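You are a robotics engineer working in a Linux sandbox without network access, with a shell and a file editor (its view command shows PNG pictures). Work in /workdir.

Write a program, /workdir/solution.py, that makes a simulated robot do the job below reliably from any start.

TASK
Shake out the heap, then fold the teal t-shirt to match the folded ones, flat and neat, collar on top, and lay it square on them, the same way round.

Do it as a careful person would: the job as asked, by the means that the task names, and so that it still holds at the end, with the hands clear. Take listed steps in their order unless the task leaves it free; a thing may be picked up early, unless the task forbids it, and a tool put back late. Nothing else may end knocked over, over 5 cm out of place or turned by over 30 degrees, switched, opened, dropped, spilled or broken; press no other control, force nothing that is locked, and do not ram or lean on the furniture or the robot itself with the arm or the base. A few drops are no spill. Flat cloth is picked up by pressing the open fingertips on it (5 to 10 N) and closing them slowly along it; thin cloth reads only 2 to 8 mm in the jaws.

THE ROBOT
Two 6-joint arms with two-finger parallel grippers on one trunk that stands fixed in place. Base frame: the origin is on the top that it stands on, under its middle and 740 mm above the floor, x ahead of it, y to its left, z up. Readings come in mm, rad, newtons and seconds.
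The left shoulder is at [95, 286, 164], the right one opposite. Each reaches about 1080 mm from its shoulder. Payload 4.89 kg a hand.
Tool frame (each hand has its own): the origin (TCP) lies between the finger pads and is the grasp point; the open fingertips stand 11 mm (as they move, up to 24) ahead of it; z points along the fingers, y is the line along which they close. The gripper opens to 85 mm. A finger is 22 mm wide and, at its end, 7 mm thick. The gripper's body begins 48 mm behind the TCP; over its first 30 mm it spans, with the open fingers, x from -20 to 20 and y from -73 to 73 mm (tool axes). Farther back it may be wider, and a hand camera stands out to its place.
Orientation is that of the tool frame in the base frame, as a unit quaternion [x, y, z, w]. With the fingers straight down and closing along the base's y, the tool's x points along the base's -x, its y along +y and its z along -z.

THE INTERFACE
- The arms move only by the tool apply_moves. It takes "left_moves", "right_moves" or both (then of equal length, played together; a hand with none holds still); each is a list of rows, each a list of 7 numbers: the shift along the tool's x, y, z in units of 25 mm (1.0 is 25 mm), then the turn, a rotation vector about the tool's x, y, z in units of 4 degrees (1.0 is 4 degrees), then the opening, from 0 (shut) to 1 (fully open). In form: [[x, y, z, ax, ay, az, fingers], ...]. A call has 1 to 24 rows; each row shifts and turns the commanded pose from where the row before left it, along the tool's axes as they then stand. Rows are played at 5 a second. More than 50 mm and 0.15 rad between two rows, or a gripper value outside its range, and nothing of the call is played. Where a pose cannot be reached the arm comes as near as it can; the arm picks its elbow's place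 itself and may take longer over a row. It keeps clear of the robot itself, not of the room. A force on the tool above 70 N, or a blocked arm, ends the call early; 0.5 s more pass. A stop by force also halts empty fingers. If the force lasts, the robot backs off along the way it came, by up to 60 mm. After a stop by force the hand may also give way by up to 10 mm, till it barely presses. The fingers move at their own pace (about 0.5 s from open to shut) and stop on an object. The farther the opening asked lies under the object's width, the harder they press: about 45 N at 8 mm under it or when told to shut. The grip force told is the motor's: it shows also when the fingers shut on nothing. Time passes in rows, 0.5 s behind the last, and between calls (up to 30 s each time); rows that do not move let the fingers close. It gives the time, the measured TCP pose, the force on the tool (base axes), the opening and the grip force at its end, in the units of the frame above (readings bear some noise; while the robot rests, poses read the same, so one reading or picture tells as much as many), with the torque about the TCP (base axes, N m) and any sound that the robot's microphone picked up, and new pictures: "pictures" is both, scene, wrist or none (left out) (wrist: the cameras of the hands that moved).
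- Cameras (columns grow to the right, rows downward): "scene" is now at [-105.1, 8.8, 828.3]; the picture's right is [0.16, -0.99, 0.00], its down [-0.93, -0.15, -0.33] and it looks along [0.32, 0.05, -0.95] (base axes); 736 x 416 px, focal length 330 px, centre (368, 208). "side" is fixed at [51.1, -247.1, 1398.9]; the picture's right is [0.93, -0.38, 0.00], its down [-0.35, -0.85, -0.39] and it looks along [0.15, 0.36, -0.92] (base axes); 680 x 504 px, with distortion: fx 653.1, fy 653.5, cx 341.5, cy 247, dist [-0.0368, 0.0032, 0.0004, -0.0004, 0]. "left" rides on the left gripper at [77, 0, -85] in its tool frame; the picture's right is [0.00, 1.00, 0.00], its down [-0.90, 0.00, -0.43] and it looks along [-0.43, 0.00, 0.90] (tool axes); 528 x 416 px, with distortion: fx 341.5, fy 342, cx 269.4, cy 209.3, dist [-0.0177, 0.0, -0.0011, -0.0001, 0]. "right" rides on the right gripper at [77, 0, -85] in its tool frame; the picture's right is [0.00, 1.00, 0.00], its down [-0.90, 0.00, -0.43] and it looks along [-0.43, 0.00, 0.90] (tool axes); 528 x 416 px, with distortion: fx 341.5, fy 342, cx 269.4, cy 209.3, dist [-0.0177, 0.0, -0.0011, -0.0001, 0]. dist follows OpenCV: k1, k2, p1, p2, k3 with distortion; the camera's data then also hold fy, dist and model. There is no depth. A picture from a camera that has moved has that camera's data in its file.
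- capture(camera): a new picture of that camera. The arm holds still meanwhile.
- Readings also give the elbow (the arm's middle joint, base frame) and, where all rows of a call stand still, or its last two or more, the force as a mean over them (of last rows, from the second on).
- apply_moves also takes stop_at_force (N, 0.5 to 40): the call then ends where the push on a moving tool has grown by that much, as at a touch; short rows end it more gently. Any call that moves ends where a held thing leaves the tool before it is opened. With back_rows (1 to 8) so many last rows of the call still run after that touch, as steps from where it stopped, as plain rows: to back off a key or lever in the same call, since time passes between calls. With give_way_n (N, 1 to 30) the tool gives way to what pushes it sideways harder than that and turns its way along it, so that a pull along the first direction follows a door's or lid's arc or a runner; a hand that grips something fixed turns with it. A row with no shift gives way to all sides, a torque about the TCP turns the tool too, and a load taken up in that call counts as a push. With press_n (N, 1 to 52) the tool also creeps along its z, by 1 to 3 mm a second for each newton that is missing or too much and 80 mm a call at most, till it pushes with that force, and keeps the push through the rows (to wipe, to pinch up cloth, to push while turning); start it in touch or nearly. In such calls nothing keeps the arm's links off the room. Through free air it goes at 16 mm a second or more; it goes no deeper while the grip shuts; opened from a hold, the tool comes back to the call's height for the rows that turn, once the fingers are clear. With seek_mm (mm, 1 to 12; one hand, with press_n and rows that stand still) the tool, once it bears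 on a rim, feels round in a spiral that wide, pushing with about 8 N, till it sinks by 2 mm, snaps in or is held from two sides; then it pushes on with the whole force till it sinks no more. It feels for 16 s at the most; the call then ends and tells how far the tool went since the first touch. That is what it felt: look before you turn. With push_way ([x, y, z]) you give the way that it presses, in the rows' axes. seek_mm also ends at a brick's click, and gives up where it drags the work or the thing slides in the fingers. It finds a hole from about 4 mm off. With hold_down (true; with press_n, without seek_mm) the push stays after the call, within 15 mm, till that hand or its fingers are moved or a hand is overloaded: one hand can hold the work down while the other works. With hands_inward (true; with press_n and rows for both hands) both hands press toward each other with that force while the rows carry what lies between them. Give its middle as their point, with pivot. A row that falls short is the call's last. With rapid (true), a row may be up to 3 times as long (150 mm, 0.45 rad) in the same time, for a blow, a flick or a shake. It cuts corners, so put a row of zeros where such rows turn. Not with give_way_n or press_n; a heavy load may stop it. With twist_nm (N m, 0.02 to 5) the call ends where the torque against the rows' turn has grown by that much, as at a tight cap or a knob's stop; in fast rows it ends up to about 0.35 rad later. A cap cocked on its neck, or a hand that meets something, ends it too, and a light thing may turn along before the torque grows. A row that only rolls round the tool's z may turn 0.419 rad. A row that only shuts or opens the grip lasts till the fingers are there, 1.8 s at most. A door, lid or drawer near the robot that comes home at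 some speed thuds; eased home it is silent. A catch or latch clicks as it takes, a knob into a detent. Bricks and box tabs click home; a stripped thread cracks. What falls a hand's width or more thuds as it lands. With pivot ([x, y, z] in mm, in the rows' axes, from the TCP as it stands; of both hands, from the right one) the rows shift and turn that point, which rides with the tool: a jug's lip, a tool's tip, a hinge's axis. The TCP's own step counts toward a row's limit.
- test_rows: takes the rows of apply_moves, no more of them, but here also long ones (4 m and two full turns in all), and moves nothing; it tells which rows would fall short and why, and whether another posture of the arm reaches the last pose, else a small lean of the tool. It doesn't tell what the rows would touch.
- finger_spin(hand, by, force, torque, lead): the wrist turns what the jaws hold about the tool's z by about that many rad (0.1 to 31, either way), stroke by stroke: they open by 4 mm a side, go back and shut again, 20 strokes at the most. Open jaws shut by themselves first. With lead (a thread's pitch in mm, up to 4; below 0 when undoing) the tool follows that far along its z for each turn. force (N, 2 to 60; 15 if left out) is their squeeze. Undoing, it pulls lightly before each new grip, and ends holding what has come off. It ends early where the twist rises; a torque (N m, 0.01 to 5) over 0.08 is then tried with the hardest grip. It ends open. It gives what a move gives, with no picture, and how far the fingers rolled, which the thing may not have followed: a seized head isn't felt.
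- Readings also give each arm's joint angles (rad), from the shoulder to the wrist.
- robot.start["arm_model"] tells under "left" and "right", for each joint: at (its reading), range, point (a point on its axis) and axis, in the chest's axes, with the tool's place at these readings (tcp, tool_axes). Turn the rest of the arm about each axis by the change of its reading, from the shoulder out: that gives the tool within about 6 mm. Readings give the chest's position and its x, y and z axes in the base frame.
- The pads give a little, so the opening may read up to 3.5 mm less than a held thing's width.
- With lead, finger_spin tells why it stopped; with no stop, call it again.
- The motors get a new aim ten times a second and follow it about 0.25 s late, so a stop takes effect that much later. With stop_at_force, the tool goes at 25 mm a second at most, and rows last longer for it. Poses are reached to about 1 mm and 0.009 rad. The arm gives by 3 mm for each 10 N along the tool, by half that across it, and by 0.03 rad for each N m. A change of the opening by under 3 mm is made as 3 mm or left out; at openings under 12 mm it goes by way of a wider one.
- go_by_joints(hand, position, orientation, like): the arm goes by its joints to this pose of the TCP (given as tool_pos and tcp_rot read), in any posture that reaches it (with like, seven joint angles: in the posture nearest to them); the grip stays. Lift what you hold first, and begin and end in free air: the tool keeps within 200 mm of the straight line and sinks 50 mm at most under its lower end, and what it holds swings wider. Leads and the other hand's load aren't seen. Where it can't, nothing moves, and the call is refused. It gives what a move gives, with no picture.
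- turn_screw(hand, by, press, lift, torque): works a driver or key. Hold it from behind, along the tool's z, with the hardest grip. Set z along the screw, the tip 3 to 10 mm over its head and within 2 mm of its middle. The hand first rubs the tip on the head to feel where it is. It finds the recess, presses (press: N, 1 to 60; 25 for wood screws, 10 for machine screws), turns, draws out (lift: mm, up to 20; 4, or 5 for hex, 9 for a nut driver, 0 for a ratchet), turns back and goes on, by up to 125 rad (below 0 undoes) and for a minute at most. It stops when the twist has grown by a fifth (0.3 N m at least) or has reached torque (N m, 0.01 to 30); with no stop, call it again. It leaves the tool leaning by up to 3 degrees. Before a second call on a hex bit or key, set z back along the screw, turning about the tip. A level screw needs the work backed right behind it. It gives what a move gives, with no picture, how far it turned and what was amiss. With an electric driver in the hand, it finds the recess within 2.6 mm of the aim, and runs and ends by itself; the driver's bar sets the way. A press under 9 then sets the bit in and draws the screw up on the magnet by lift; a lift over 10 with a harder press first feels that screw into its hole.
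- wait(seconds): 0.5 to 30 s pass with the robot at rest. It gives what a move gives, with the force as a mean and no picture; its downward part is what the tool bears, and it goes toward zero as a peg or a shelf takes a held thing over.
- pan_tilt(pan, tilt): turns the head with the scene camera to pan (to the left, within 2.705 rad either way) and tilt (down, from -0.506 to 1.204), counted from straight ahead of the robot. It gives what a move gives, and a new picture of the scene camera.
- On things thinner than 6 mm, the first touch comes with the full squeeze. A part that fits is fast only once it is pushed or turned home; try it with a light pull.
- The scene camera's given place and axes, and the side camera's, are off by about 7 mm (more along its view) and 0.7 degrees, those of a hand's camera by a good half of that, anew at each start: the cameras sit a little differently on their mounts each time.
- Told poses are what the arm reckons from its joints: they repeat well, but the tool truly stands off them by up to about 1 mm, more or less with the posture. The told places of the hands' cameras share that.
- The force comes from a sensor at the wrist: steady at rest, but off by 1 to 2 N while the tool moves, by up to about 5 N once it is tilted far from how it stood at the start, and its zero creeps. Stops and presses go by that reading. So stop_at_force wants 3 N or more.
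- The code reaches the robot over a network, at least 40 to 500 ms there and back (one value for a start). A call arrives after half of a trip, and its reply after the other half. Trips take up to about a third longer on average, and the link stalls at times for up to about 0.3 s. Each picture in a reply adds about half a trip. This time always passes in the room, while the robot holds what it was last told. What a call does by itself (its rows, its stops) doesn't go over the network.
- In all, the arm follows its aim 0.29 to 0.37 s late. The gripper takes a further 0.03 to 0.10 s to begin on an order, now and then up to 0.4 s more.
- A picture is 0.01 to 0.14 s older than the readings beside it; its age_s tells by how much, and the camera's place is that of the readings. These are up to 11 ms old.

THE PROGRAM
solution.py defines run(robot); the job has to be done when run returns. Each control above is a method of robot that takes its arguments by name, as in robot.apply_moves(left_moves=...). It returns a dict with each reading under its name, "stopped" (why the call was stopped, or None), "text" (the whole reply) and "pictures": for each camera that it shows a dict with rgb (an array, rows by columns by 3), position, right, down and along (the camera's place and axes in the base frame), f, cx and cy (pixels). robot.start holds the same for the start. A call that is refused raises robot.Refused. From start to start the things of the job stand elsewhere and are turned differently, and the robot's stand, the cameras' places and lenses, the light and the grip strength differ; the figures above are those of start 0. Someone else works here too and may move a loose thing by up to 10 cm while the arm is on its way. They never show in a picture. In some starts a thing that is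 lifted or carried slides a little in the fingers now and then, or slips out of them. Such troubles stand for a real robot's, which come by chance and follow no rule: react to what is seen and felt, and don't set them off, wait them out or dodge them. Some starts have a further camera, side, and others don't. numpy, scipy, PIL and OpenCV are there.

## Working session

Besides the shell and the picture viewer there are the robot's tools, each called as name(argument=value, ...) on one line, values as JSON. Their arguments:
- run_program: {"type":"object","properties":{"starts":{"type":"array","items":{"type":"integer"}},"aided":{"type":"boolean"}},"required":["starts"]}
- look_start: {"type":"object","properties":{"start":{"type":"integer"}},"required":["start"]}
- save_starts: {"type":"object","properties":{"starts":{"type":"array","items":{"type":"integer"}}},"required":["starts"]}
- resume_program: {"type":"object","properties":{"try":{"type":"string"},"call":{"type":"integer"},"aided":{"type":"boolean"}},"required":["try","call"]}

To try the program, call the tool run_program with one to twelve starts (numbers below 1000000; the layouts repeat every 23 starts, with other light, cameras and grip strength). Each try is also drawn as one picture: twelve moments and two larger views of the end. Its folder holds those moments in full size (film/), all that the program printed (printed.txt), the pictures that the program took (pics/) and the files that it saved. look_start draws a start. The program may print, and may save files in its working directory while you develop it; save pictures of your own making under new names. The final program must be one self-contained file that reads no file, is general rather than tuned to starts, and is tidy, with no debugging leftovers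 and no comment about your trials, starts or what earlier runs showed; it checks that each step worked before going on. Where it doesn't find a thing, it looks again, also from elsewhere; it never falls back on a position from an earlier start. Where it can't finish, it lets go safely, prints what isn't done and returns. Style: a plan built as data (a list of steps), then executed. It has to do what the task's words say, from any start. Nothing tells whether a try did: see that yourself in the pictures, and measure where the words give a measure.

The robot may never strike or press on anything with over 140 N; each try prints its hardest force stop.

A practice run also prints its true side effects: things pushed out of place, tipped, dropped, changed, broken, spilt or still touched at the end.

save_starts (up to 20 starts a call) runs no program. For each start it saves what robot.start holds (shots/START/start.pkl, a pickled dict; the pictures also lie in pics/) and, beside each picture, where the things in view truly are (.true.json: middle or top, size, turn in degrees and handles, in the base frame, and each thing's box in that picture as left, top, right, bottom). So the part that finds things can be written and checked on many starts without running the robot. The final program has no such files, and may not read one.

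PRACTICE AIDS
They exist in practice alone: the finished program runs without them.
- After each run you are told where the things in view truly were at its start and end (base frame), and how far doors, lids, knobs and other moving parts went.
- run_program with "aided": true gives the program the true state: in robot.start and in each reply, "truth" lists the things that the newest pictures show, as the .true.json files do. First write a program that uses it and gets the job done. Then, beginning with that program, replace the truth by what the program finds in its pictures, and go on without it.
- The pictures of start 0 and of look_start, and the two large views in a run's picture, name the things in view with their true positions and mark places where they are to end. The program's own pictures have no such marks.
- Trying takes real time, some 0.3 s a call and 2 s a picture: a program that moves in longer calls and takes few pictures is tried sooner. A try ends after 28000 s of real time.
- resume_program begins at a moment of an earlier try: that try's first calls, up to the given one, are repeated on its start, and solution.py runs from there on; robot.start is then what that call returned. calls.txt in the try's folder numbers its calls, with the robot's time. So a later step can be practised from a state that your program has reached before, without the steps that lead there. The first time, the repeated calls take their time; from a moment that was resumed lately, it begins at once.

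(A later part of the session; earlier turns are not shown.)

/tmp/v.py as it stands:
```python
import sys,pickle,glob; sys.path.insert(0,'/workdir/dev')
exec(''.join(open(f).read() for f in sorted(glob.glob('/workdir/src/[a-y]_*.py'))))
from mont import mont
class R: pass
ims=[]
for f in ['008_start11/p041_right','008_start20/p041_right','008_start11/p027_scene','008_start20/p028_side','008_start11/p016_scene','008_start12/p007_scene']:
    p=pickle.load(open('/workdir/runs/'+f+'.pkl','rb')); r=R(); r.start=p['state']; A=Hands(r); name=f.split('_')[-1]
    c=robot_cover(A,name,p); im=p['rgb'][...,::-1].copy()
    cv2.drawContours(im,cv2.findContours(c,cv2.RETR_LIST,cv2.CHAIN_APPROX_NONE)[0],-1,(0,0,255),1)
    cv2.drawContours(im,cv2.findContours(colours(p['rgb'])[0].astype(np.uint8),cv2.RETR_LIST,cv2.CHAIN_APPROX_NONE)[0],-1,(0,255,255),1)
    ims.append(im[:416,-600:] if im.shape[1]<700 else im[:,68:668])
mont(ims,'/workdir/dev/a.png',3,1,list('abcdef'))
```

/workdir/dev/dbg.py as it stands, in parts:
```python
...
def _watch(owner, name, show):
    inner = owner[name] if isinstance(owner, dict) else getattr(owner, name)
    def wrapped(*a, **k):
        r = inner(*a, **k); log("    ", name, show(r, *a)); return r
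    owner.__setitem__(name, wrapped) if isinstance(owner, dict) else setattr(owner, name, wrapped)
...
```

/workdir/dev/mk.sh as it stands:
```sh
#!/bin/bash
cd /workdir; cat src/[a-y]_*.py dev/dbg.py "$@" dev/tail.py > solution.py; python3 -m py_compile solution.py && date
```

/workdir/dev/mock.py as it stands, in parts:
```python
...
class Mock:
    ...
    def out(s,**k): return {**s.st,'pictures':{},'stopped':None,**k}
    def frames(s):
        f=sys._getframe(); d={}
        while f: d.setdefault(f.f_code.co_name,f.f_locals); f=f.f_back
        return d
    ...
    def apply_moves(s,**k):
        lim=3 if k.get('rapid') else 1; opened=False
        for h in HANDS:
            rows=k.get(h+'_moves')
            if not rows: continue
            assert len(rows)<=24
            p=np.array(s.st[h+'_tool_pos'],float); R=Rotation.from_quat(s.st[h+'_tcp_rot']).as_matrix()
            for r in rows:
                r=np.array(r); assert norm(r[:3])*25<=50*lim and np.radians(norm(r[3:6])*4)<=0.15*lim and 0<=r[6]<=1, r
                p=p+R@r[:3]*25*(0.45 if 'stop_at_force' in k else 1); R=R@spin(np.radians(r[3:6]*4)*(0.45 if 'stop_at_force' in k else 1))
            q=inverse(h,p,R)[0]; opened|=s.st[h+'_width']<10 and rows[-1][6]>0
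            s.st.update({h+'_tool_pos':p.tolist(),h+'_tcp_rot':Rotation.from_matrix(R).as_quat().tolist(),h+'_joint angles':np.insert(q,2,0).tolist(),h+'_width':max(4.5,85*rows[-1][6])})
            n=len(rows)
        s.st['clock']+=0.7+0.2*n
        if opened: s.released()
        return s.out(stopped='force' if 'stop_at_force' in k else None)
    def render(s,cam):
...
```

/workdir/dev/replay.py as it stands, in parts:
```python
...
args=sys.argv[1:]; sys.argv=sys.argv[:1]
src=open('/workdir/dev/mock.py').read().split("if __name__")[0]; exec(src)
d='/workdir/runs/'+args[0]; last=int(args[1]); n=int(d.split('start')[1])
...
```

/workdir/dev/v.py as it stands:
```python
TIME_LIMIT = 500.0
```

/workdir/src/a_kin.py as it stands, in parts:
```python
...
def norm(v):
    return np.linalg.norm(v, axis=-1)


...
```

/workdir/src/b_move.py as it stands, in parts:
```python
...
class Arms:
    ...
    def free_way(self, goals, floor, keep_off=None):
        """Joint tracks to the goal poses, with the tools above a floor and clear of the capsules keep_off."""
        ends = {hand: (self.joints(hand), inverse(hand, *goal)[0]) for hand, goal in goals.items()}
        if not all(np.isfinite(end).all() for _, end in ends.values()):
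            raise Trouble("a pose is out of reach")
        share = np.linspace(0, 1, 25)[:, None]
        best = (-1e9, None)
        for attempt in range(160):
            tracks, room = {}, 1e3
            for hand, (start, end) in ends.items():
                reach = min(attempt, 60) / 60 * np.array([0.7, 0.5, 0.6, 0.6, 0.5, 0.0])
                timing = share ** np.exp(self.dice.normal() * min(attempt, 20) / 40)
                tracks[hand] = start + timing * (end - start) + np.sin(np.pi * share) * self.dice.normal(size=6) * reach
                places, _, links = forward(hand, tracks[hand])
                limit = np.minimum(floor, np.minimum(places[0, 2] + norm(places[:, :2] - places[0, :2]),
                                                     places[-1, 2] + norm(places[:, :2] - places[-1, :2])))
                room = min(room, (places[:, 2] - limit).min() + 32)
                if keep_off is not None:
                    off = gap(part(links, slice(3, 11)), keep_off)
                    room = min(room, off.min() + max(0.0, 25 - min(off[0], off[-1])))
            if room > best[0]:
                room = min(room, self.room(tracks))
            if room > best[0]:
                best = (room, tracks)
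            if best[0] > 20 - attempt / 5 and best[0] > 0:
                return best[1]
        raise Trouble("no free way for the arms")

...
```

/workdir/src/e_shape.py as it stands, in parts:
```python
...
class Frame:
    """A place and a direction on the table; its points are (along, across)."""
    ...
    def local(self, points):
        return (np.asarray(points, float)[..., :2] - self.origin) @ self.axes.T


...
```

```bash
cd /workdir; cat src/d_see.py; cat dev/lib.py
```

```text
# ---------------------------------------------------------------- seeing

CELL = 2.0
GRID_X, GRID_Y = np.arange(-300.0, 1000.0, CELL), np.arange(-800.0, 800.0, CELL)
GRID = np.stack(np.meshgrid(GRID_X, GRID_Y, indexing="ij"), -1)
CORNER = GRID[0, 0]


def project(camera, points):
    """Pixels of points in the base frame; far outside the picture for what the camera cannot see."""
    offset = np.asarray(points, float) - camera["position"]
    depth = offset @ np.asarray(camera["along"])
    x, y = (offset @ np.asarray(camera[axis]) / np.maximum(depth, 1.0) for axis in ("right", "down"))
    k1, k2, p1, p2, k3 = camera.get("dist", [0.0] * 5)
    r2 = x * x + y * y
    radial = 1 + r2 * (k1 + r2 * (k2 + r2 * k3))
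    pixels = np.stack([camera["f"] * (x * radial + 2 * p1 * x * y + p2 * (r2 + 2 * x * x)) + camera["cx"],
                       camera.get("fy", camera["f"]) * (y * radial + p1 * (r2 + 2 * y * y) + 2 * p2 * x * y)
                       + camera["cy"]], -1)
    return np.where(((depth < 1) | (r2 > 4))[..., None], -1e4, pixels)


def colours(rgb):
    """Masks of teal cloth, purple print and wood, by ratios that brightness does not change."""
    smooth = cv2.GaussianBlur(rgb.astype(np.float32), (0, 0), 0.8) + 6
    green, blue = np.log(smooth[..., 1] / smooth[..., 0]), np.log(smooth[..., 2] / smooth[..., 1])
    return ((green > 0.14) & (green - 1.3 * blue > 0.27), (blue > 0.28) & (green < -0.05),
            (green < -0.1) & (blue < -0.2) & (blue < green + 0.12))


def disc(radius):
    return cv2.getStructuringElement(cv2.MORPH_ELLIPSE, (2 * int(round(radius / CELL)) + 1,) * 2)


def grown(mask, radius):
    change = cv2.dilate if radius > 0 else cv2.erode
    return change(mask.astype(np.uint8), disc(abs(radius))) > 0


def area(mask):
    return float(mask.sum()) * CELL ** 2


def blobs(mask):
    """The connected parts of a mask, largest first."""
    count, labels, stats, _ = cv2.connectedComponentsWithStats(mask.astype(np.uint8), connectivity=4)
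    return [labels == 1 + k for k in np.argsort(-stats[1:, cv2.CC_STAT_AREA])[:6]]


def sample(grid, points):
    cells = (np.asarray(points, float)[..., :2] - CORNER) / CELL
    return ndimage.map_coordinates(np.asarray(grid, np.float32), np.moveaxis(np.atleast_2d(cells), -1, 0), order=1,
                                   mode="nearest").reshape(cells.shape[:-1])


def filled(polygon):
    cells = np.round((np.asarray(polygon) - CORNER)[:, ::-1] / CELL * 8).astype(np.int32)
    return cv2.fillPoly(np.zeros(GRID.shape[:2], np.uint8), [cells], 1, shift=3) > 0


def depth_in(mask):
    """Signed distance to a mask's edge, positive inside."""
    inside, outside = (cv2.distanceTransform(m.astype(np.uint8), cv2.DIST_L2, 5) for m in (mask, ~mask))
    return CELL * np.where(mask, inside - 0.5, 0.5 - outside)


def resampled(line, step):
    run = np.concatenate([[0], np.cumsum(norm(np.diff(line, axis=0)))])
    marks = np.linspace(0, run[-1], max(2, int(round(run[-1] / step)) + 1))
    return np.stack([np.interp(marks, run, line[:, k]) for k in range(2)], 1)


def outline(mask, step=CELL):
    """The outer edge of a mask, counter-clockwise seen from above, in even steps."""
    found = max(cv2.findContours(mask.astype(np.uint8), cv2.RETR_EXTERNAL, cv2.CHAIN_APPROX_NONE)[0], key=len)
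    line = ndimage.gaussian_filter1d(found[:, 0, ::-1] * CELL + CORNER, 1.2, axis=0, mode="wrap")
    if (line[:, 0] * np.roll(line[:, 1], -1) - line[:, 1] * np.roll(line[:, 0], -1)).sum() < 0:
        line = line[::-1]
    return resampled(np.vstack([line, line[:1]]), step)[:-1]


def robot_cover(arms, name, camera):
    """The pixels of a picture that the robot itself may hide."""
    cover = np.zeros(camera["rgb"].shape[:2], np.uint8)
    bodies = [part(MAST, slice(0, 3))]
    for hand in HANDS:
        links = part(links_at(hand, arms.joints(hand)), slice(0, 7 if hand == name else 10))
        bodies.append((links[0][0], links[1][0], links[2]))
        for side in (-1, 1):
            inner = arms.width(hand) / 2 - 1
            finger = [(x * half, side * y, z) for x in (-1, 1) for half, z, reach in ((12, 25 - inner / 3.2, 12), (16, -55, 34))
                      for y in (inner, inner + reach)]
            pixels = project(camera, arms.place(hand) + np.array(finger) @ arms.axes(hand).T)
            if (pixels > -1e4).all():
                cv2.fillConvexPoly(cover, cv2.convexHull(pixels.astype(np.int32)), 1)
    for starts, ends, radii in bodies:
        for start, end, radius in zip(starts, ends, radii):
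            balls = np.linspace(start, end, int(norm(end - start) / 12) + 2)
            depths = (balls - camera["position"]) @ np.asarray(camera["along"])
            for pixel, depth, far in zip(project(camera, balls), depths, norm(balls - camera["position"])):
                if pixel[0] > -1e4 and far > 2.2 * radius + 60:
                    cv2.circle(cover, tuple(int(v) for v in pixel), int(camera["f"] * (radius + 2) * far / depth ** 2), 1, -1)
    return cover


class View:
    """A picture laid onto a level plane."""

    def __init__(self, camera, cover, height):
        self.camera, self.cover, self.height = camera, cover, height
        self.eye = np.asarray(camera["position"], float)
        pixels = project(camera, np.dstack([GRID, np.full(GRID.shape[:2], height)])).astype(np.float32)
        self.rgb = cv2.remap(camera["rgb"], pixels, None, cv2.INTER_LINEAR)
        self.seen = cv2.remap(1 - cover, pixels, None, cv2.INTER_NEAREST) > 0
        self.teal, self.purple, self.wood = (mask & self.seen for mask in colours(self.rgb))

    def level(self, height):
        return View(self.camera, self.cover, height)

    def hide(self, points):
        """Takes what lies behind the body with these corner points as not seen."""
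        cast = self.eye + (points - self.eye) * ((self.eye[2] - self.height) / (self.eye[2] - points[:, 2]))[:, None]
        self.seen = self.seen & ~filled(cv2.convexHull(cast[:, :2].astype(np.float32))[:, 0])
        self.teal, self.purple, self.wood = (mask & self.seen for mask in (self.teal, self.purple, self.wood))
        return self

    def add(self, other):
        """Fills in from another view what this one does not show."""
        for name in ("teal", "purple", "wood", "seen"):
            setattr(self, name, np.where(self.seen, getattr(self, name), getattr(other, name)))


class Eyes(Hands):
    """Looks at places on the table with the cameras."""

    def __init__(self, robot):
        super().__init__(robot)
        self.mounts = {}
        for hand in HANDS:
            camera, (place, axes) = robot.start["pictures"][hand], self.pose(hand)
            self.mounts[hand] = {**camera, "position": axes.T @ (camera["position"] - place),
                                 **{axis: axes.T @ camera[axis] for axis in ("right", "down", "along")}}

    def view(self, name, height=4.0):
        camera = self.picture(name)
        return View(camera, robot_cover(self, name, camera), height)

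    def head_view(self, target, height=4.0):
        toward = np.asarray(target, float) - self.robot.start["pictures"]["scene"]["position"]
        tilt = min(1.2, np.arctan2(-toward[2], norm(toward[:2])))
        camera = self.call("pan_tilt", pan=0.5 * bearing(toward), tilt=float(tilt))["pictures"]["scene"]
        return View(camera, robot_cover(self, "scene", camera), height)

    def lookouts(self, hand, points, other_q, keep_off):
        """Poses from which a hand's camera sees the points past the arms, and their costs."""
        mount, count = self.mounts[hand], 2500
        middle = (points.min(0) + points.max(0)) / 2
        eyes = middle + self.dice.uniform([-130, -130, 300], [130, 130, 680], (count, 3))
        along = unit(middle + self.dice.uniform(-150, 150, (count, 3)) * [1, 1, 0] - eyes)
        right = unit(np.cross(along, np.c_[heading(self.dice.uniform(-np.pi, np.pi, count)).T, np.zeros(count)]))
        axes = np.stack([right, np.cross(along, right), along], -1) @ np.array([mount[k] for k in ("right", "down", "along")])
        axes = Rotation.from_matrix(axes).as_matrix()
        places = eyes - axes @ mount["position"]
        u, v = np.moveaxis(project(mount, (points - places[:, None]) @ axes), -1, 0)
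        rows, columns = mount["rgb"].shape[:2]
        tip_u, tip_v = project(mount, [13, 38, 14])
        hidden = (v > tip_v - 6) & (abs(u - mount["cx"]) > tip_u - mount["cx"] - 6)
        cost = 20 * (hidden | (u < 6) | (v < 6) | (u > columns - 6) | (v > rows - 6)).mean(1)
        cost += (eyes[:, 2] - middle[2]) / 500 + 3 * norm((eyes - middle)[:, :2]) / (eyes[:, 2] - middle[2])
        best = np.argsort(cost)[:400]
        places, axes, eyes, cost = places[best], axes[best], eyes[best], cost[best]
        q = inverse(hand, places, axes)
        links, others = links_at(hand, q), links_at(OTHER[hand], other_q)
        room = np.minimum(own_room(hand, q), room_between(links, others))
        if keep_off is not None:
            room = np.minimum(room, gap(part(links, slice(3, 11)), keep_off))
        cost += shortfall(room) + 0.08 * np.nan_to_num(norm(q - self.joints(hand)))
        for point in points:
            ray = (eyes[:, None], point[None, None], np.zeros(1))
            cost += 20 / len(points) * (np.min([gap(ray, part(links, slice(0, 7))), gap(ray, others), gap(ray, MAST)], 0) < 0)
        return places, axes, cost

    def look(self, points, height=4.0, hands=HANDS, keep_off=None):
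        """A view of points on the table from above, by one of the given hands; these end open."""
        points, options = np.c_[points, np.full(len(points), height)], []
        for hand in hands:
            resting = {OTHER[hand]: REST[OTHER[hand]]} if OTHER[hand] in hands else {}
            other_q = inverse(OTHER[hand], *REST[OTHER[hand]]) if resting else self.joints(OTHER[hand])
            places, axes, cost = self.lookouts(hand, points, other_q, keep_off or self.keep_off)
            options += [(cost[k], hand, {hand: (places[k], axes[k]), **resting}) for k in np.argsort(cost)[:4]]
        for _, hand, goals in sorted(options, key=lambda option: option[0]):
            try:
                self.travel(goals, keep_off=keep_off, opening=dict.fromkeys(hands, 1.0), rest=1)
                return self.view(hand, height)
            except Trouble:
                continue
        raise Trouble("no place to look from")
import glob,sys,pickle,json
sys.path.insert(0,'/workdir/dev')
exec(''.join(open(f).read() for f in sorted(glob.glob('/workdir/src/[a-y]_*.py'))))
PILES = {0: (539.0, 343.0, 25.0), 1: (312.0, 255.0, 102.0), 2: (428.0, 330.0, 32.0), 3: (432.0, 304.0, 36.0), 4: (279.0, 285.0, 88.0), 5: (193.0, 215.0, 87.0), 6: (168.0, -214.0, -101.0), 7: (459.0, 195.0, 27.0), 8: (516.0, 322.0, 38.0), 9: (521.0, 280.0, 58.0), 10: (334.0, 252.0, 72.0), 11: (391.0, 395.0, 98.0), 12: (320.0, 317.0, 77.0), 13: (359.0, 317.0, 79.0), 14: (311.0, 369.0, 66.0), 15: (435.0, 225.0, 52.0), 16: (356.0, 333.0, 96.0), 17: (433.0, 185.0, 43.0), 18: (310.0, 472.0, 111.0), 19: (483.0, 198.0, 49.0), 20: (370.0, 362.0, 115.0), 21: (345.0, 370.0, 66.0), 22: (182.0, -212.0, -98.0)}
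def pile_of(n): x,y,a=PILES[n%23]; return Frame((x,y),np.radians(a-90))
from mont import mont
class _R: pass
def load(f,z=4.0):
    p=pickle.load(open(f,'rb')); r=_R(); r.start=p['state']; return View(p,robot_cover(Hands(r),f.split('_')[-1][:-4],p),z)
def px(P): return np.round((np.asarray(P)[...,:2]-CORNER)[...,::-1]/CELL).astype(np.int32)
def draw(im,P,col=(0,0,255),closed=True): cv2.polylines(im,[px(P)],closed,col,1)
def crop(im,x0,x1,y0,y1):
    (a,b),(c,d)=px([[x0,y0],[x1,y1]]); return im[max(b,0):d,max(a,0):c][::-1,::-1].copy()
def edge(im,m,col): cv2.drawContours(im,cv2.findContours(m.astype(np.uint8),cv2.RETR_LIST,cv2.CHAIN_APPROX_NONE)[0],-1,col,1)
def site_of(n):
    import os
    f=f'/workdir/runs/014_start{n}/p002_scene.pkl'
    if os.path.exists(f): v=load(f,0.)
    else:
        s=pickle.load(open(f'/workdir/shots/{n}/start.pkl','rb')); r=_R(); r.start=s; p=s['pictures']['scene']; v=View(p,robot_cover(Hands(r),'scene',p),0.)
    return v,find_table(v),pile_of(n)
def dataset(pat=''):
    import re
    un=lambda b:np.unpackbits(b)[:GRID.shape[0]*GRID.shape[1]].reshape(GRID.shape[:2])>0
    for key,d in pickle.load(open('/tmp/data.pkl','rb')).items():
        if d is None or not re.search(pat,key): continue
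        v=View.__new__(View); v.__dict__.update(d['view']); v.rgb=cv2.imdecode(v.rgb,1)
        for k in ('teal','purple','wood','seen'): setattr(v,k,un(getattr(v,k)))
        yield key,v,un(d['cloth']),d['truth']
```

```bash
cd /workdir; cat >> dev/dbg.py <<'EOF'
_watch(Job, "spread_once", lambda r, job, *a: f"hung {job.hung.by} {job.hung.half and round(job.hung.half)} toil {job.toil}")
_watch(Job, "survey", lambda r, job, *a: f"home {job.home.origin.round()} aside {job.aside.round()} offset {job.home.local(job.aside).round()}")
_watch(Job, "move_board", lambda r, job, goal, *a: f"goal {goal.round()} now {job.site.pile.origin.round()} {np.degrees(job.site.pile.angle):.1f} home {np.degrees(job.home.angle):.1f}")
EOF
python3 - <<'EOF'
import re
s=open('/workdir/dev/mock.py').read()
s=s.replace("""            n=len(rows)
""","""            n=len(rows)
            if pushing and k['stop_at_force']==30:
                mv=(p-p0)[:2]; s.pile=Frame(s.pile.origin+mv*(1-19/norm(mv)),s.pile.angle+0.03)
""")
s=s.replace("lim=3 if k.get('rapid') else 1; opened=False","lim=3 if k.get('rapid') else 1; opened=False; pushing='push' in s.frames() and 'stop_at_force' in k; part=0.45 if 'stop_at_force' in k and not pushing else 1")
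s=s.replace("p=np.array(s.st[h+'_tool_pos'],float); R=","p0=p=np.array(s.st[h+'_tool_pos'],float); R=")
s=s.replace("(0.45 if 'stop_at_force' in k else 1)","part")
s=s.replace("return s.out(stopped='force' if 'stop_at_force' in k else None)","return s.out(stopped='force' if 'stop_at_force' in k and not pushing else None)")
open('/workdir/dev/mock.py','w').write(s)
EOF
echo 'TIME_LIMIT = 600.0' > dev/v.py; dev/mk.sh dev/v.py; export OMP_NUM_THREADS=1; (python3 dev/mock.py 3 > /tmp/m3.txt 2>&1 &  python3 dev/mock.py 14 > /tmp/m14.txt 2>&1; wait); cat /tmp/m3.txt /tmp/m14.txt
```

```text
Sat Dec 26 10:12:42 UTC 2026
spread it out: no free way for the arms
spread it out: no free way for the arms
spread it out: no free way for the arms
spread it out: no free way for the arms
spread it out: no free way for the arms
spread it out: the shirt is still tangled
Not done: shake out the heap; push the pile aside if room is short; shake it out from a tip; spread it out; lay it face down; check that it lies flat; fold the right side in; fold the left side in; fold it in half; lay it on the pile; check it on the pile; push the pile back
== 3 clock 742 cpu 64
spread it out: the shirt is still tangled
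spread it out: the shirt is still tangled
Not done: shake out the heap; push the pile aside if room is short; shake it out from a tip; spread it out; lay it face down; check that it lies flat; fold the right side in; fold the left side in; fold it in half; lay it on the pile; check it on the pile; push the pile back
== 14 clock 1011 cpu 35
```

```bash
cd /workdir; cut -c1-200 /tmp/mock/m_start3/log.txt | head -130
```

```text
#1 t=2.5 real=0 cpu=0  travel<survey | l [230, 770, 308] F[0.0, 0.0, 0.0] w85.0 | r [230, -770, 308] F[0.0, 0.0, 0.0] w85.0
#2 t=3.9 real=0 cpu=1  head_view<survey
#3 t=6.0 real=0 cpu=1  travel<look<locate_pile<survey | l [458, 313, 435] F[0.0, 0.0, 0.0] w85.0 | r [500, -470, 278] F[0.0, 0.0, 0.0] w85.0
#4 t=6.0 real=0 cpu=1 left look<locate_pile<survey
     measure_pile ([432.0, 304.0], np.float64(306.1))
     choose_lane (array([246., 118.]), 30)
     choose_bed (array([300.,  64.]), -50)
     choose_trail (array([192., -14.]), 85)
#5 t=7.7 real=24 cpu=24  travel<look<see<lift_heap | l [273, 5, 396] F[0.0, 0.0, 0.0] w85.0 | r [500, -470, 278] F[0.0, 0.0, 0.0] w85.0
#6 t=7.7 real=24 cpu=24 left look<see<lift_heap
#7 t=10.4 real=24 cpu=25  travel<approach<lift_heap | l [230, 770, 308] F[0.0, 0.0, 0.0] w85.0 | r [232, 26, 74] F[0.0, 0.0, 0.0] w42.0
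#8 t=11.3 real=24 cpu=25  approach<lift_heap | r [232, 26, 34] F[0.0, 0.0, 0.0] w42.0
#9 t=12.2 real=24 cpu=25  grip<lift_heap | r [232, 26, 34] F[0.0, 0.0, 0.0] w4.5
#10 t=14.7 real=24 cpu=25  lay_line<lift_heap | r [169, -278, 590] F[0.0, 0.0, 0.0] w4.5
#11 t=17.8 real=24 cpu=25  shake<lay_line<lift_heap | r [169, -278, 590] F[0.0, 0.0, 0.0] w4.5
#12 t=21.1 real=24 cpu=25  put<lay_line<lift_heap | r [212, 220, 25] F[0.0, 0.0, 0.0] w4.5
#13 t=22.0 real=24 cpu=25  grip<put<lay_line<lift_heap | r [212, 220, 25] F[0.0, 0.0, 0.0] w34.0
#14 t=23.1 real=24 cpu=25  put<lay_line<lift_heap | r [215, 245, 90] F[0.0, 0.0, 0.0] w34.0
#15 t=25.2 real=25 cpu=25  travel<look<see<make_room | l [500, 470, 278] F[0.0, 0.0, 0.0] w85.0 | r [206, 27, 455] F[0.0, 0.0, 0.0] w85.0
#16 t=25.2 real=25 cpu=25 right look<see<make_room
#17 t=27.5 real=25 cpu=25  travel<look<locate_pile<move_board<make_room | l [431, 247, 383] F[0.0, 0.0, 0.0] w85.0 | r [500, -470, 278] F[0.0, 0.0, 0.0] w85.0
#18 t=27.5 real=25 cpu=25 left look<locate_pile<move_board<make_room
     measure_pile ([432.0, 304.0], np.float64(306.1))
#19 t=29.6 real=25 cpu=25  travel<push<move_board<make_room | l [311, 216, 119] F[0.0, 0.0, 0.0] w85.0 | r [230, -770, 308] F[0.0, 0.0, 0.0] w85.0
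#20 t=30.7 real=25 cpu=25  push<move_board<make_room | l [311, 216, 63] F[0.0, 0.0, 0.0] w85.0
#21 t=31.8 real=25 cpu=25  push<move_board<make_room | l [311, 216, -7] F[0.0, 0.0, 0.0] w85.0
#22 t=33.1 real=25 cpu=25  push<move_board<make_room | l [423, 298, -7] F[0.0, 0.0, 0.0] w85.0
#23 t=34.4 real=25 cpu=25  push<move_board<make_room | l [399, 280, 119] F[0.0, 0.0, 0.0] w85.0
#24 t=36.7 real=25 cpu=25  travel<look<locate_pile<move_board<make_room | l [549, 336, 417] F[0.0, 0.0, 0.0] w85.0 | r [500, -470, 278] F[0.0, 0.0, 0.0] w85.0
#25 t=36.7 real=25 cpu=25 left look<locate_pile<move_board<make_room
     measure_pile ([530.0, 375.0], np.float64(307.6))
     move_board goal [529. 375.] now [530. 375.] 307.6 home 306.1
     choose_lane (array([234.,  70.]), 20)
     choose_bed (array([294.,  76.]), -55)
     choose_trail (array([270.,  22.]), 75)
#26 t=39.4 real=45 cpu=45  travel<approach<pinch<hang_by_tip | l [230, 770, 308] F[0.0, 0.0, 0.0] w85.0 | r [173, -225, 45] F[0.0, 0.0, 0.0] w42.0
#27 t=40.3 real=45 cpu=45  approach<pinch<hang_by_tip | r [173, -225, 5] F[0.0, 0.0, 0.0] w42.0
#28 t=42.4 real=45 cpu=45  squeeze<pinch<hang_by_tip | r [173, -225, 5] F[0.0, 0.0, 0.0] w4.5
#29 t=44.7 real=45 cpu=45  lay_line<hang_by_tip | r [201, -234, 590] F[0.0, 0.0, 0.0] w4.5
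#30 t=47.8 real=45 cpu=45  shake<lay_line<hang_by_tip | r [201, -234, 590] F[0.0, 0.0, 0.0] w4.5
#31 t=51.1 real=45 cpu=45  put<lay_line<hang_by_tip | r [331, 249, 25] F[0.0, 0.0, 0.0] w4.5
#32 t=52.0 real=45 cpu=45  grip<put<lay_line<hang_by_tip | r [331, 249, 25] F[0.0, 0.0, 0.0] w34.0
#33 t=53.1 real=45 cpu=45  put<lay_line<hang_by_tip | r [337, 273, 90] F[0.0, 0.0, 0.0] w34.0
#34 t=55.0 real=45 cpu=45  travel<look<see<spread_out | l [500, 470, 278] F[0.0, 0.0, 0.0] w85.0 | r [299, 71, 443] F[0.0, 0.0, 0.0] w85.0
#35 t=55.0 real=45 cpu=45 right look<see<spread_out
     find_neck [328.  81.] misfit 4.1 expected False area 34
     find_hem [206.  -5.] misfit 16.7 half 170
     find_neck [328.  81.] misfit 4.1 expected False area 34
     find_neck [328.  81.] misfit 4.1 expected False area 34
     plan_lift ([[321.0, 227.0], [215.0, -178.0]], (None, True))
#36 t=56.9 real=45 cpu=45  travel<approach<pinch<take<spread_once<spread_out | l [321, 227, 43] F[0.0, 0.0, 0.0] w42.0 | r [215, -178, 43] F[0.0, 0.0, 0.0] w42.0
#37 t=57.8 real=45 cpu=45  approach<pinch<take<spread_once<spread_out | l [321, 227, 3] F[0.0, 0.0, 0.0] w42.0 | r [215, -178, 3] F[0.0, 0.0, 0.0] w42.0
#38 t=59.9 real=45 cpu=45  squeeze<pinch<take<spread_once<spread_out | l [321, 227, 3] F[0.0, 0.0, 0.0] w4.5 | r [215, -178, 3] F[0.0, 0.0, 0.0] w4.5
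#39 t=63.0 real=45 cpu=45  hang<spread_once<spread_out | l [287, 304, 520] F[0.0, 0.0, 0.0] w4.5 | r [425, -75, 520] F[0.0, 0.0, 0.0] w4.5
#40 t=65.1 real=45 cpu=45  hang<spread_once<spread_out | l [274, 339, 520] F[0.0, 0.0, 0.0] w4.5 | r [438, -110, 520] F[0.0, 0.0, 0.0] w4.5 STOP force
#41 t=68.2 real=45 cpu=45  shake<hang<spread_once<spread_out | l [278, 330, 520] F[0.0, 0.0, 0.0] w4.5 | r [435, -101, 520] F[0.0, 0.0, 0.0] w4.5
     hang 239
#42 t=70.3 real=45 cpu=46  lay<spread_once<spread_out | l [446, 393, 520] F[0.0, 0.0, 0.0] w4.5 | r [604, -41, 520] F[0.0, 0.0, 0.0] w4.5
#43 t=74.0 real=45 cpu=46  put<lay<spread_once<spread_out | l [105, 161, 20] F[0.0, 0.0, 0.0] w4.5 | r [194, -83, 20] F[0.0, 0.0, 0.0] w4.5
#44 t=74.9 real=45 cpu=46  grip<put<lay<spread_once<spread_out | l [105, 161, 20] F[0.0, 0.0, 0.0] w34.0 | r [194, -83, 20] F[0.0, 0.0, 0.0] w34.0
#45 t=76.0 real=45 cpu=46  put<lay<spread_once<spread_out | l [81, 153, 85] F[0.0, 0.0, 0.0] w34.0 | r [170, -91, 85] F[0.0, 0.0, 0.0] w34.0
     spread_once hung far tips 239 toil 3
#46 t=78.3 real=46 cpu=46  travel<look<see<spread_out | l [296, 82, 502] F[0.0, 0.0, 0.0] w85.0 | r [500, -470, 278] F[0.0, 0.0, 0.0] w85.0
#47 t=78.3 real=46 cpu=46 left look<see<spread_out
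     find_neck [406. 133.] misfit 0.0 expected [407. 136.] area 134
     plan_lift ([[426.0, -6.0], [333.0, 251.0]], None)
     plan_lift ([[427.0, 15.0], [346.0, 237.0]], None)
     find_hem [80. 14.] misfit 4.8 half 170
     plan_lift ([[146.0, -132.0], [36.0, 169.0]], (['right'], True))
#48 t=81.4 real=46 cpu=46  travel<approach<pinch<take<spread_once<spread_out | l [230, 770, 308] F[0.0, 0.0, 0.0] w85.0 | r [36, 169, 45] F[0.0, 0.0, 0.0] w42.0
#49 t=82.3 real=46 cpu=46  approach<pinch<take<spread_once<spread_out | r [36, 169, 5] F[0.0, 0.0, 0.0] w42.0
#50 t=84.4 real=46 cpu=46  squeeze<pinch<take<spread_once<spread_out | r [36, 169, 5] F[0.0, 0.0, 0.0] w4.5
#51 t=87.9 real=46 cpu=46  take<spread_once<spread_out | r [306, -74, 130] F[0.0, 0.0, 0.0] w4.5
#52 t=92.4 real=46 cpu=46  travel<approach<pinch<take<spread_once<spread_out | l [146, -132, 45] F[0.0, 0.0, 0.0] w42.0
#53 t=93.3 real=46 cpu=46  approach<pinch<take<spread_once<spread_out | l [146, -132, 5] F[0.0, 0.0, 0.0] w42.0
#54 t=95.4 real=46 cpu=46  squeeze<pinch<take<spread_once<spread_out | l [146, -132, 5] F[0.0, 0.0, 0.0] w4.5
#55 t=99.5 real=46 cpu=46  hang<spread_once<spread_out | l [304, 258, 520] F[0.0, 0.0, 0.0] w4.5 | r [408, -29, 520] F[0.0, 0.0, 0.0] w4.5
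#56 t=102.6 real=46 cpu=46  hang<spread_once<spread_out | l [284, 314, 518] F[0.0, 0.0, 0.0] w4.5 | r [429, -85, 520] F[0.0, 0.0, 0.0] w4.5 STOP force
#57 t=105.7 real=46 cpu=46  shake<hang<spread_once<spread_out | l [287, 304, 518] F[0.0, 0.0, 0.0] w4.5 | r [425, -75, 520] F[0.0, 0.0, 0.0] w4.5
     hang 212
#58 t=107.6 real=46 cpu=46  lay<spread_once<spread_out | l [420, 355, 520] F[0.0, 0.0, 0.0] w4.5 | r [560, -28, 520] F[0.0, 0.0, 0.0] w4.5
#59 t=111.1 real=46 cpu=47  put<lay<spread_once<spread_out | l [105, 161, 20] F[0.0, 0.0, 0.0] w4.5 | r [194, -83, 20] F[0.0, 0.0, 0.0] w4.5
#60 t=112.0 real=46 cpu=47  grip<put<lay<spread_once<spread_out | l [105, 161, 20] F[0.0, 0.0, 0.0] w34.0 | r [194, -83, 20] F[0.0, 0.0, 0.0] w34.0
#61 t=113.1 real=46 cpu=47  put<lay<spread_once<spread_out | l [81, 153, 85] F[0.0, 0.0, 0.0] w34.0 | r [170, -91, 85] F[0.0, 0.0, 0.0] w34.0
     spread_once hung far tips 212 toil 4
#62 t=115.4 real=47 cpu=47  travel<look<see<spread_out | l [500, 470, 278] F[0.0, 0.0, 0.0] w85.0 | r [310, 62, 411] F[0.0, 0.0, 0.0] w85.0
#63 t=115.4 real=47 cpu=47 right look<see<spread_out
     find_neck [406. 133.] misfit -0.1 expected [407. 136.] area 134
     plan_lift ([[426.0, -6.0], [333.0, 251.0]], None)
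     plan_lift ([[427.0, 15.0], [347.0, 236.0]], None)
     find_hem [80. 14.] misfit 4.8 half 170
     plan_lift ([[146.0, -132.0], [36.0, 169.0]], (['right'], True))
#64 t=118.1 real=47 cpu=47  travel<approach<pinch<take<spread_once<spread_out | l [230, 770, 308] F[0.0, 0.0, 0.0] w85.0 | r [36, 169, 45] F[0.0, 0.0, 0.0] w42.0
#65 t=119.0 real=47 cpu=47  approach<pinch<take<spread_once<spread_out | r [36, 169, 5] F[0.0, 0.0, 0.0] w42.0
#66 t=121.1 real=47 cpu=47  squeeze<pinch<take<spread_once<spread_out | r [36, 169, 5] F[0.0, 0.0, 0.0] w4.5
#67 t=124.6 real=47 cpu=47  take<spread_once<spread_out | r [306, -75, 130] F[0.0, 0.0, 0.0] w4.5
!! spread it out: no free way for the arms
#68 t=125.5 real=47 cpu=47  grip<let_go | r [306, -75, 130] F[0.0, 0.0, 0.0] w42.5
#69 t=126.4 real=47 cpu=47  shift<let_go | r [306, -75, 150] F[0.0, 0.0, 0.0] w42.5
#70 t=128.9 real=47 cpu=47  travel<look<see<spread_out | l [211, 139, 496] F[0.0, 0.0, 0.0] w85.0 | r [500, -470, 278] F[0.0, 0.0, 0.0] w85.0
#71 t=128.9 real=47 cpu=47 left look<see<spread_out
     find_neck [406. 133.] misfit -0.2 expected [407. 136.] area 134
     plan_lift ([[426.0, -5.0], [333.0, 251.0]], None)
     plan_lift ([[427.0, 15.0], [346.0, 236.0]], None)
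     find_hem [80. 14.] misfit 4.8 half 170
     plan_lift ([[146.0, -132.0], [36.0, 169.0]], (['right'], True))
#72 t=132.4 real=48 cpu=48  travel<approach<pinch<take<spread_once<spread_out | l [230, 770, 308] F[0.0, 0.0, 0.0] w85.0 | r [36, 169, 45] F[0.0, 0.0, 0.0] w42.0
#73 t=133.3 real=48 cpu=48  approach<pinch<take<spread_once<spread_out | r [36, 169, 5] F[0.0, 0.0, 0.0] w42.0
#74 t=135.4 real=48 cpu=48  squeeze<pinch<take<spread_once<spread_out | r [36, 169, 5] F[0.0, 0.0, 0.0] w4.5
#75 t=138.9 real=48 cpu=48  take<spread_once<spread_out | r [306, -74, 130] F[0.0, 0.0, 0.0] w4.5
#76 t=142.8 real=48 cpu=48  travel<approach<pinch<take<spread_once<spread_out | l [146, -132, 45] F[0.0, 0.0, 0.0] w42.0
#77 t=143.7 real=48 cpu=48  approach<pinch<take<spread_once<spread_out | l [146, -132, 5] F[0.0, 0.0, 0.0] w42.0
#78 t=145.8 real=48 cpu=48  squeeze<pinch<take<spread_once<spread_out | l [146, -132, 5] F[0.0, 0.0, 0.0] w4.5
#79 t=149.9 real=48 cpu=48  hang<spread_once<spread_out | l [304, 258, 520] F[0.0, 0.0, 0.0] w4.5 | r [408, -29, 520] F[0.0, 0.0, 0.0] w4.5
#80 t=153.0 real=48 cpu=48  hang<spread_once<spread_out | l [284, 314, 518] F[0.0, 0.0, 0.0] w4.5 | r [429, -85, 520] F[0.0, 0.0, 0.0] w4.5 STOP force
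#81 t=156.1 real=48 cpu=48  shake<hang<spread_once<spread_out | l [287, 304, 518] F[0.0, 0.0, 0.0] w4.5 | r [425, -75, 520] F[0.0, 0.0, 0.0] w4.5
     hang 212
#82 t=158.0 real=48 cpu=48  lay<spread_once<spread_out | l [420, 355, 520] F[0.0, 0.0, 0.0] w4.5 | r [560, -29, 520] F[0.0, 0.0, 0.0] w4.5
#83 t=161.5 real=48 cpu=48  put<lay<spread_once<spread_out | l [105, 161, 20] F[0.0, 0.0, 0.0] w4.5 | r [194, -83, 20] F[0.0, 0.0, 0.0] w4.5
#84 t=162.4 real=48 cpu=48  grip<put<lay<spread_once<spread_out | l [105, 161, 20] F[0.0, 0.0, 0.0] w34.0 | r [194, -83, 20] F[0.0, 0.0, 0.0] w34.0
#85 t=163.5 real=48 cpu=48  put<lay<spread_once<spread_out | l [81, 153, 85] F[0.0, 0.0, 0.0] w34.0 | r [170, -91, 85] F[0.0, 0.0, 0.0] w34.0
     spread_once hung far tips 212 toil 6
#86 t=165.6 real=48 cpu=48  travel<look<see<spread_out | l [206, 42, 481] F[0.0, 0.0, 0.0] w85.0 | r [500, -470, 278] F[0.0, 0.0, 0.0] w85.0
#87 t=165.6 real=48 cpu=49 left look<see<spread_out
     find_neck [406. 134.] misfit -0.0 expected [407. 136.] area 134
     plan_lift ([[426.0, -4.0], [333.0, 252.0]], None)
     plan_lift ([[428.0, 16.0], [346.0, 237.0]], None)
     find_hem [81. 14.] misfit 4.7 half 170
     plan_lift ([[145.0, -133.0], [36.0, 169.0]], (['right'], True))
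#88 t=169.1 real=49 cpu=49  travel<approach<pinch<take<spread_once<spread_out | l [230, 770, 308] F[0.0, 0.0, 0.0] w85.0 | r [36, 169, 45] F[0.0, 0.0, 0.0] w42.0
```

```bash
cd /workdir; sed -i 's/for attempt in range(160):/for attempt in range(600):/' src/b_move.py; dev/mk.sh dev/v.py; export OMP_NUM_THREADS=1; export UP=0; (python3 dev/mock.py 3 7 10 6 17 2 > /tmp/m3.txt 2>&1 &  python3 dev/mock.py 14 22 15 19 9 0 > /tmp/m14.txt 2>&1; wait); cut -c1-200 /tmp/m3.txt /tmp/m14.txt; for n in 3 7 10 6 17 2 14 22 15 19 9 0; do echo "-- $n"; grep -E "choose_|survey h|move_board g" /tmp/mock/m_start$n/log.txt | sed 's/array//g' | tr -s ' ' | tr '\n' ';'; echo; done
```

```text
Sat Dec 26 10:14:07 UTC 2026
== 3 clock 178 cpu 42
== 7 clock 179 cpu 62
== 10 clock 185 cpu 63
spread it out: the shirt is still tangled
spread it out: the shirt is still tangled
Not done: shake out the heap; push the pile aside if room is short; shake it out from a tip; spread it out; lay it face down; check that it lies flat; fold the right side in; fold the left side in; fo
== 6 clock 694 cpu 56
== 17 clock 187 cpu 69
== 2 clock 183 cpu 73
== 14 clock 160 cpu 13
spread it out: the shirt is still tangled
spread it out: the shirt is still tangled
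Not done: shake out the heap; push the pile aside if room is short; shake it out from a tip; spread it out; lay it face down; check that it lies flat; fold the right side in; fold the left side in; fo
== 22 clock 743 cpu 42
== 15 clock 185 cpu 79
== 19 clock 186 cpu 87
== 9 clock 156 cpu 44
== 0 clock 160 cpu 38
-- 3
 choose_lane (([246., 118.]), 30); choose_bed (([300., 64.]), -50); choose_trail (([192., -14.]), 85); move_board goal [529. 375.] now [530. 375.] 307.6 home 306.1; choose_lane (([234., 70.]), 20); choose_bed (([294., 76.]), -55); choose_trail (([270., 22.]), 75); move_board goal [432. 304.] now [432. 304.] 309.3 home 306.1;
-- 7
 choose_lane (([246., 76.]), 25); choose_bed (([270., 40.]), -55); choose_trail (([174., -2.]), 90); move_board goal [567. 248.] now [566. 249.] 298.8 home 296.6; choose_lane (([228., 70.]), 20); choose_bed (([270., 40.]), -55); choose_trail (([252., 4.]), 75); move_board goal [460. 194.] now [459. 196.] 300.2 home 296.6;
-- 10
 choose_lane (([300., 112.]), -45); choose_bed (([312., 94.]), -40); choose_trail (([ 198., -122.]), 30); move_board goal [410. 480.] now [409. 480.] 343.7 home 341.9; choose_lane (([300., 112.]), -45); choose_bed (([294., 106.]), -35); choose_trail (([306., 22.]), 65); move_board goal [335. 252.] now [333. 252.] 345.5 home 341.9;
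-- 6
 choose_lane (([348., 52.]), 5); choose_bed (([348., 172.]), 180); choose_trail (([396., 16.]), -70);
-- 17
 choose_lane (([270., 100.]), 20); choose_bed (([306., 76.]), -50); choose_trail (([162., 4.]), 95); move_board goal [609. 348.] now [609. 349.] 314.7 home 312.9; choose_lane (([294., 106.]), 30); choose_bed (([300., 70.]), -45); choose_trail (([300., 28.]), 70); move_board goal [433. 185.] now [432. 185.] 316.4 home 312.9;
-- 2
 choose_lane (([252., 118.]), 25); choose_bed (([294., 76.]), -50); choose_trail (([186., -14.]), 80); move_board goal [530. 394.] now [530. 394.] 303.3 home 302.2; choose_lane (([258., 118.]), 30); choose_bed (([300., 82.]), -50); choose_trail (([276., 22.]), 70); move_board goal [428. 330.] now [427. 329.] 305.3 home 302.2;
-- 14
 choose_lane (([360., 10.]), -10); choose_bed (([372., -32.]), -5); choose_trail (([312., -50.]), 115);
-- 22
 choose_lane (([348., 76.]), 0); choose_bed (([300., 190.]), 215); choose_trail (([414., 22.]), -70);
-- 15
 choose_lane (([234., 70.]), 20); choose_bed (([306., 58.]), -45); choose_trail (([168., 28.]), 105); move_board goal [547. 367.] now [546. 366.] 323.6 home 321.9; choose_lane (([312., 94.]), -50); choose_bed (([306., 58.]), -45); choose_trail (([282., -2.]), 70); move_board goal [436. 225.] now [436. 226.] 325.5 home 321.9;
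-- 19
 choose_lane (([258., 118.]), 30); choose_bed (([306., 76.]), -50); choose_trail (([174., -14.]), 85); move_board goal [601. 334.] now [601. 334.] 320.8 home 319.3; choose_lane (([258., 118.]), 30); choose_bed (([306., 82.]), -50); choose_trail (([276., 10.]), 70); move_board goal [483. 198.] now [483. 199.] 322.7 home 319.3;
-- 9
 choose_lane (([228., 64.]), -55); choose_bed (([264., 46.]), -55); choose_trail (([240., 100.]), 95);
-- 0
 choose_lane (([264., 88.]), 25); choose_bed (([294., 58.]), -55); choose_trail (([264., 22.]), 75);
```

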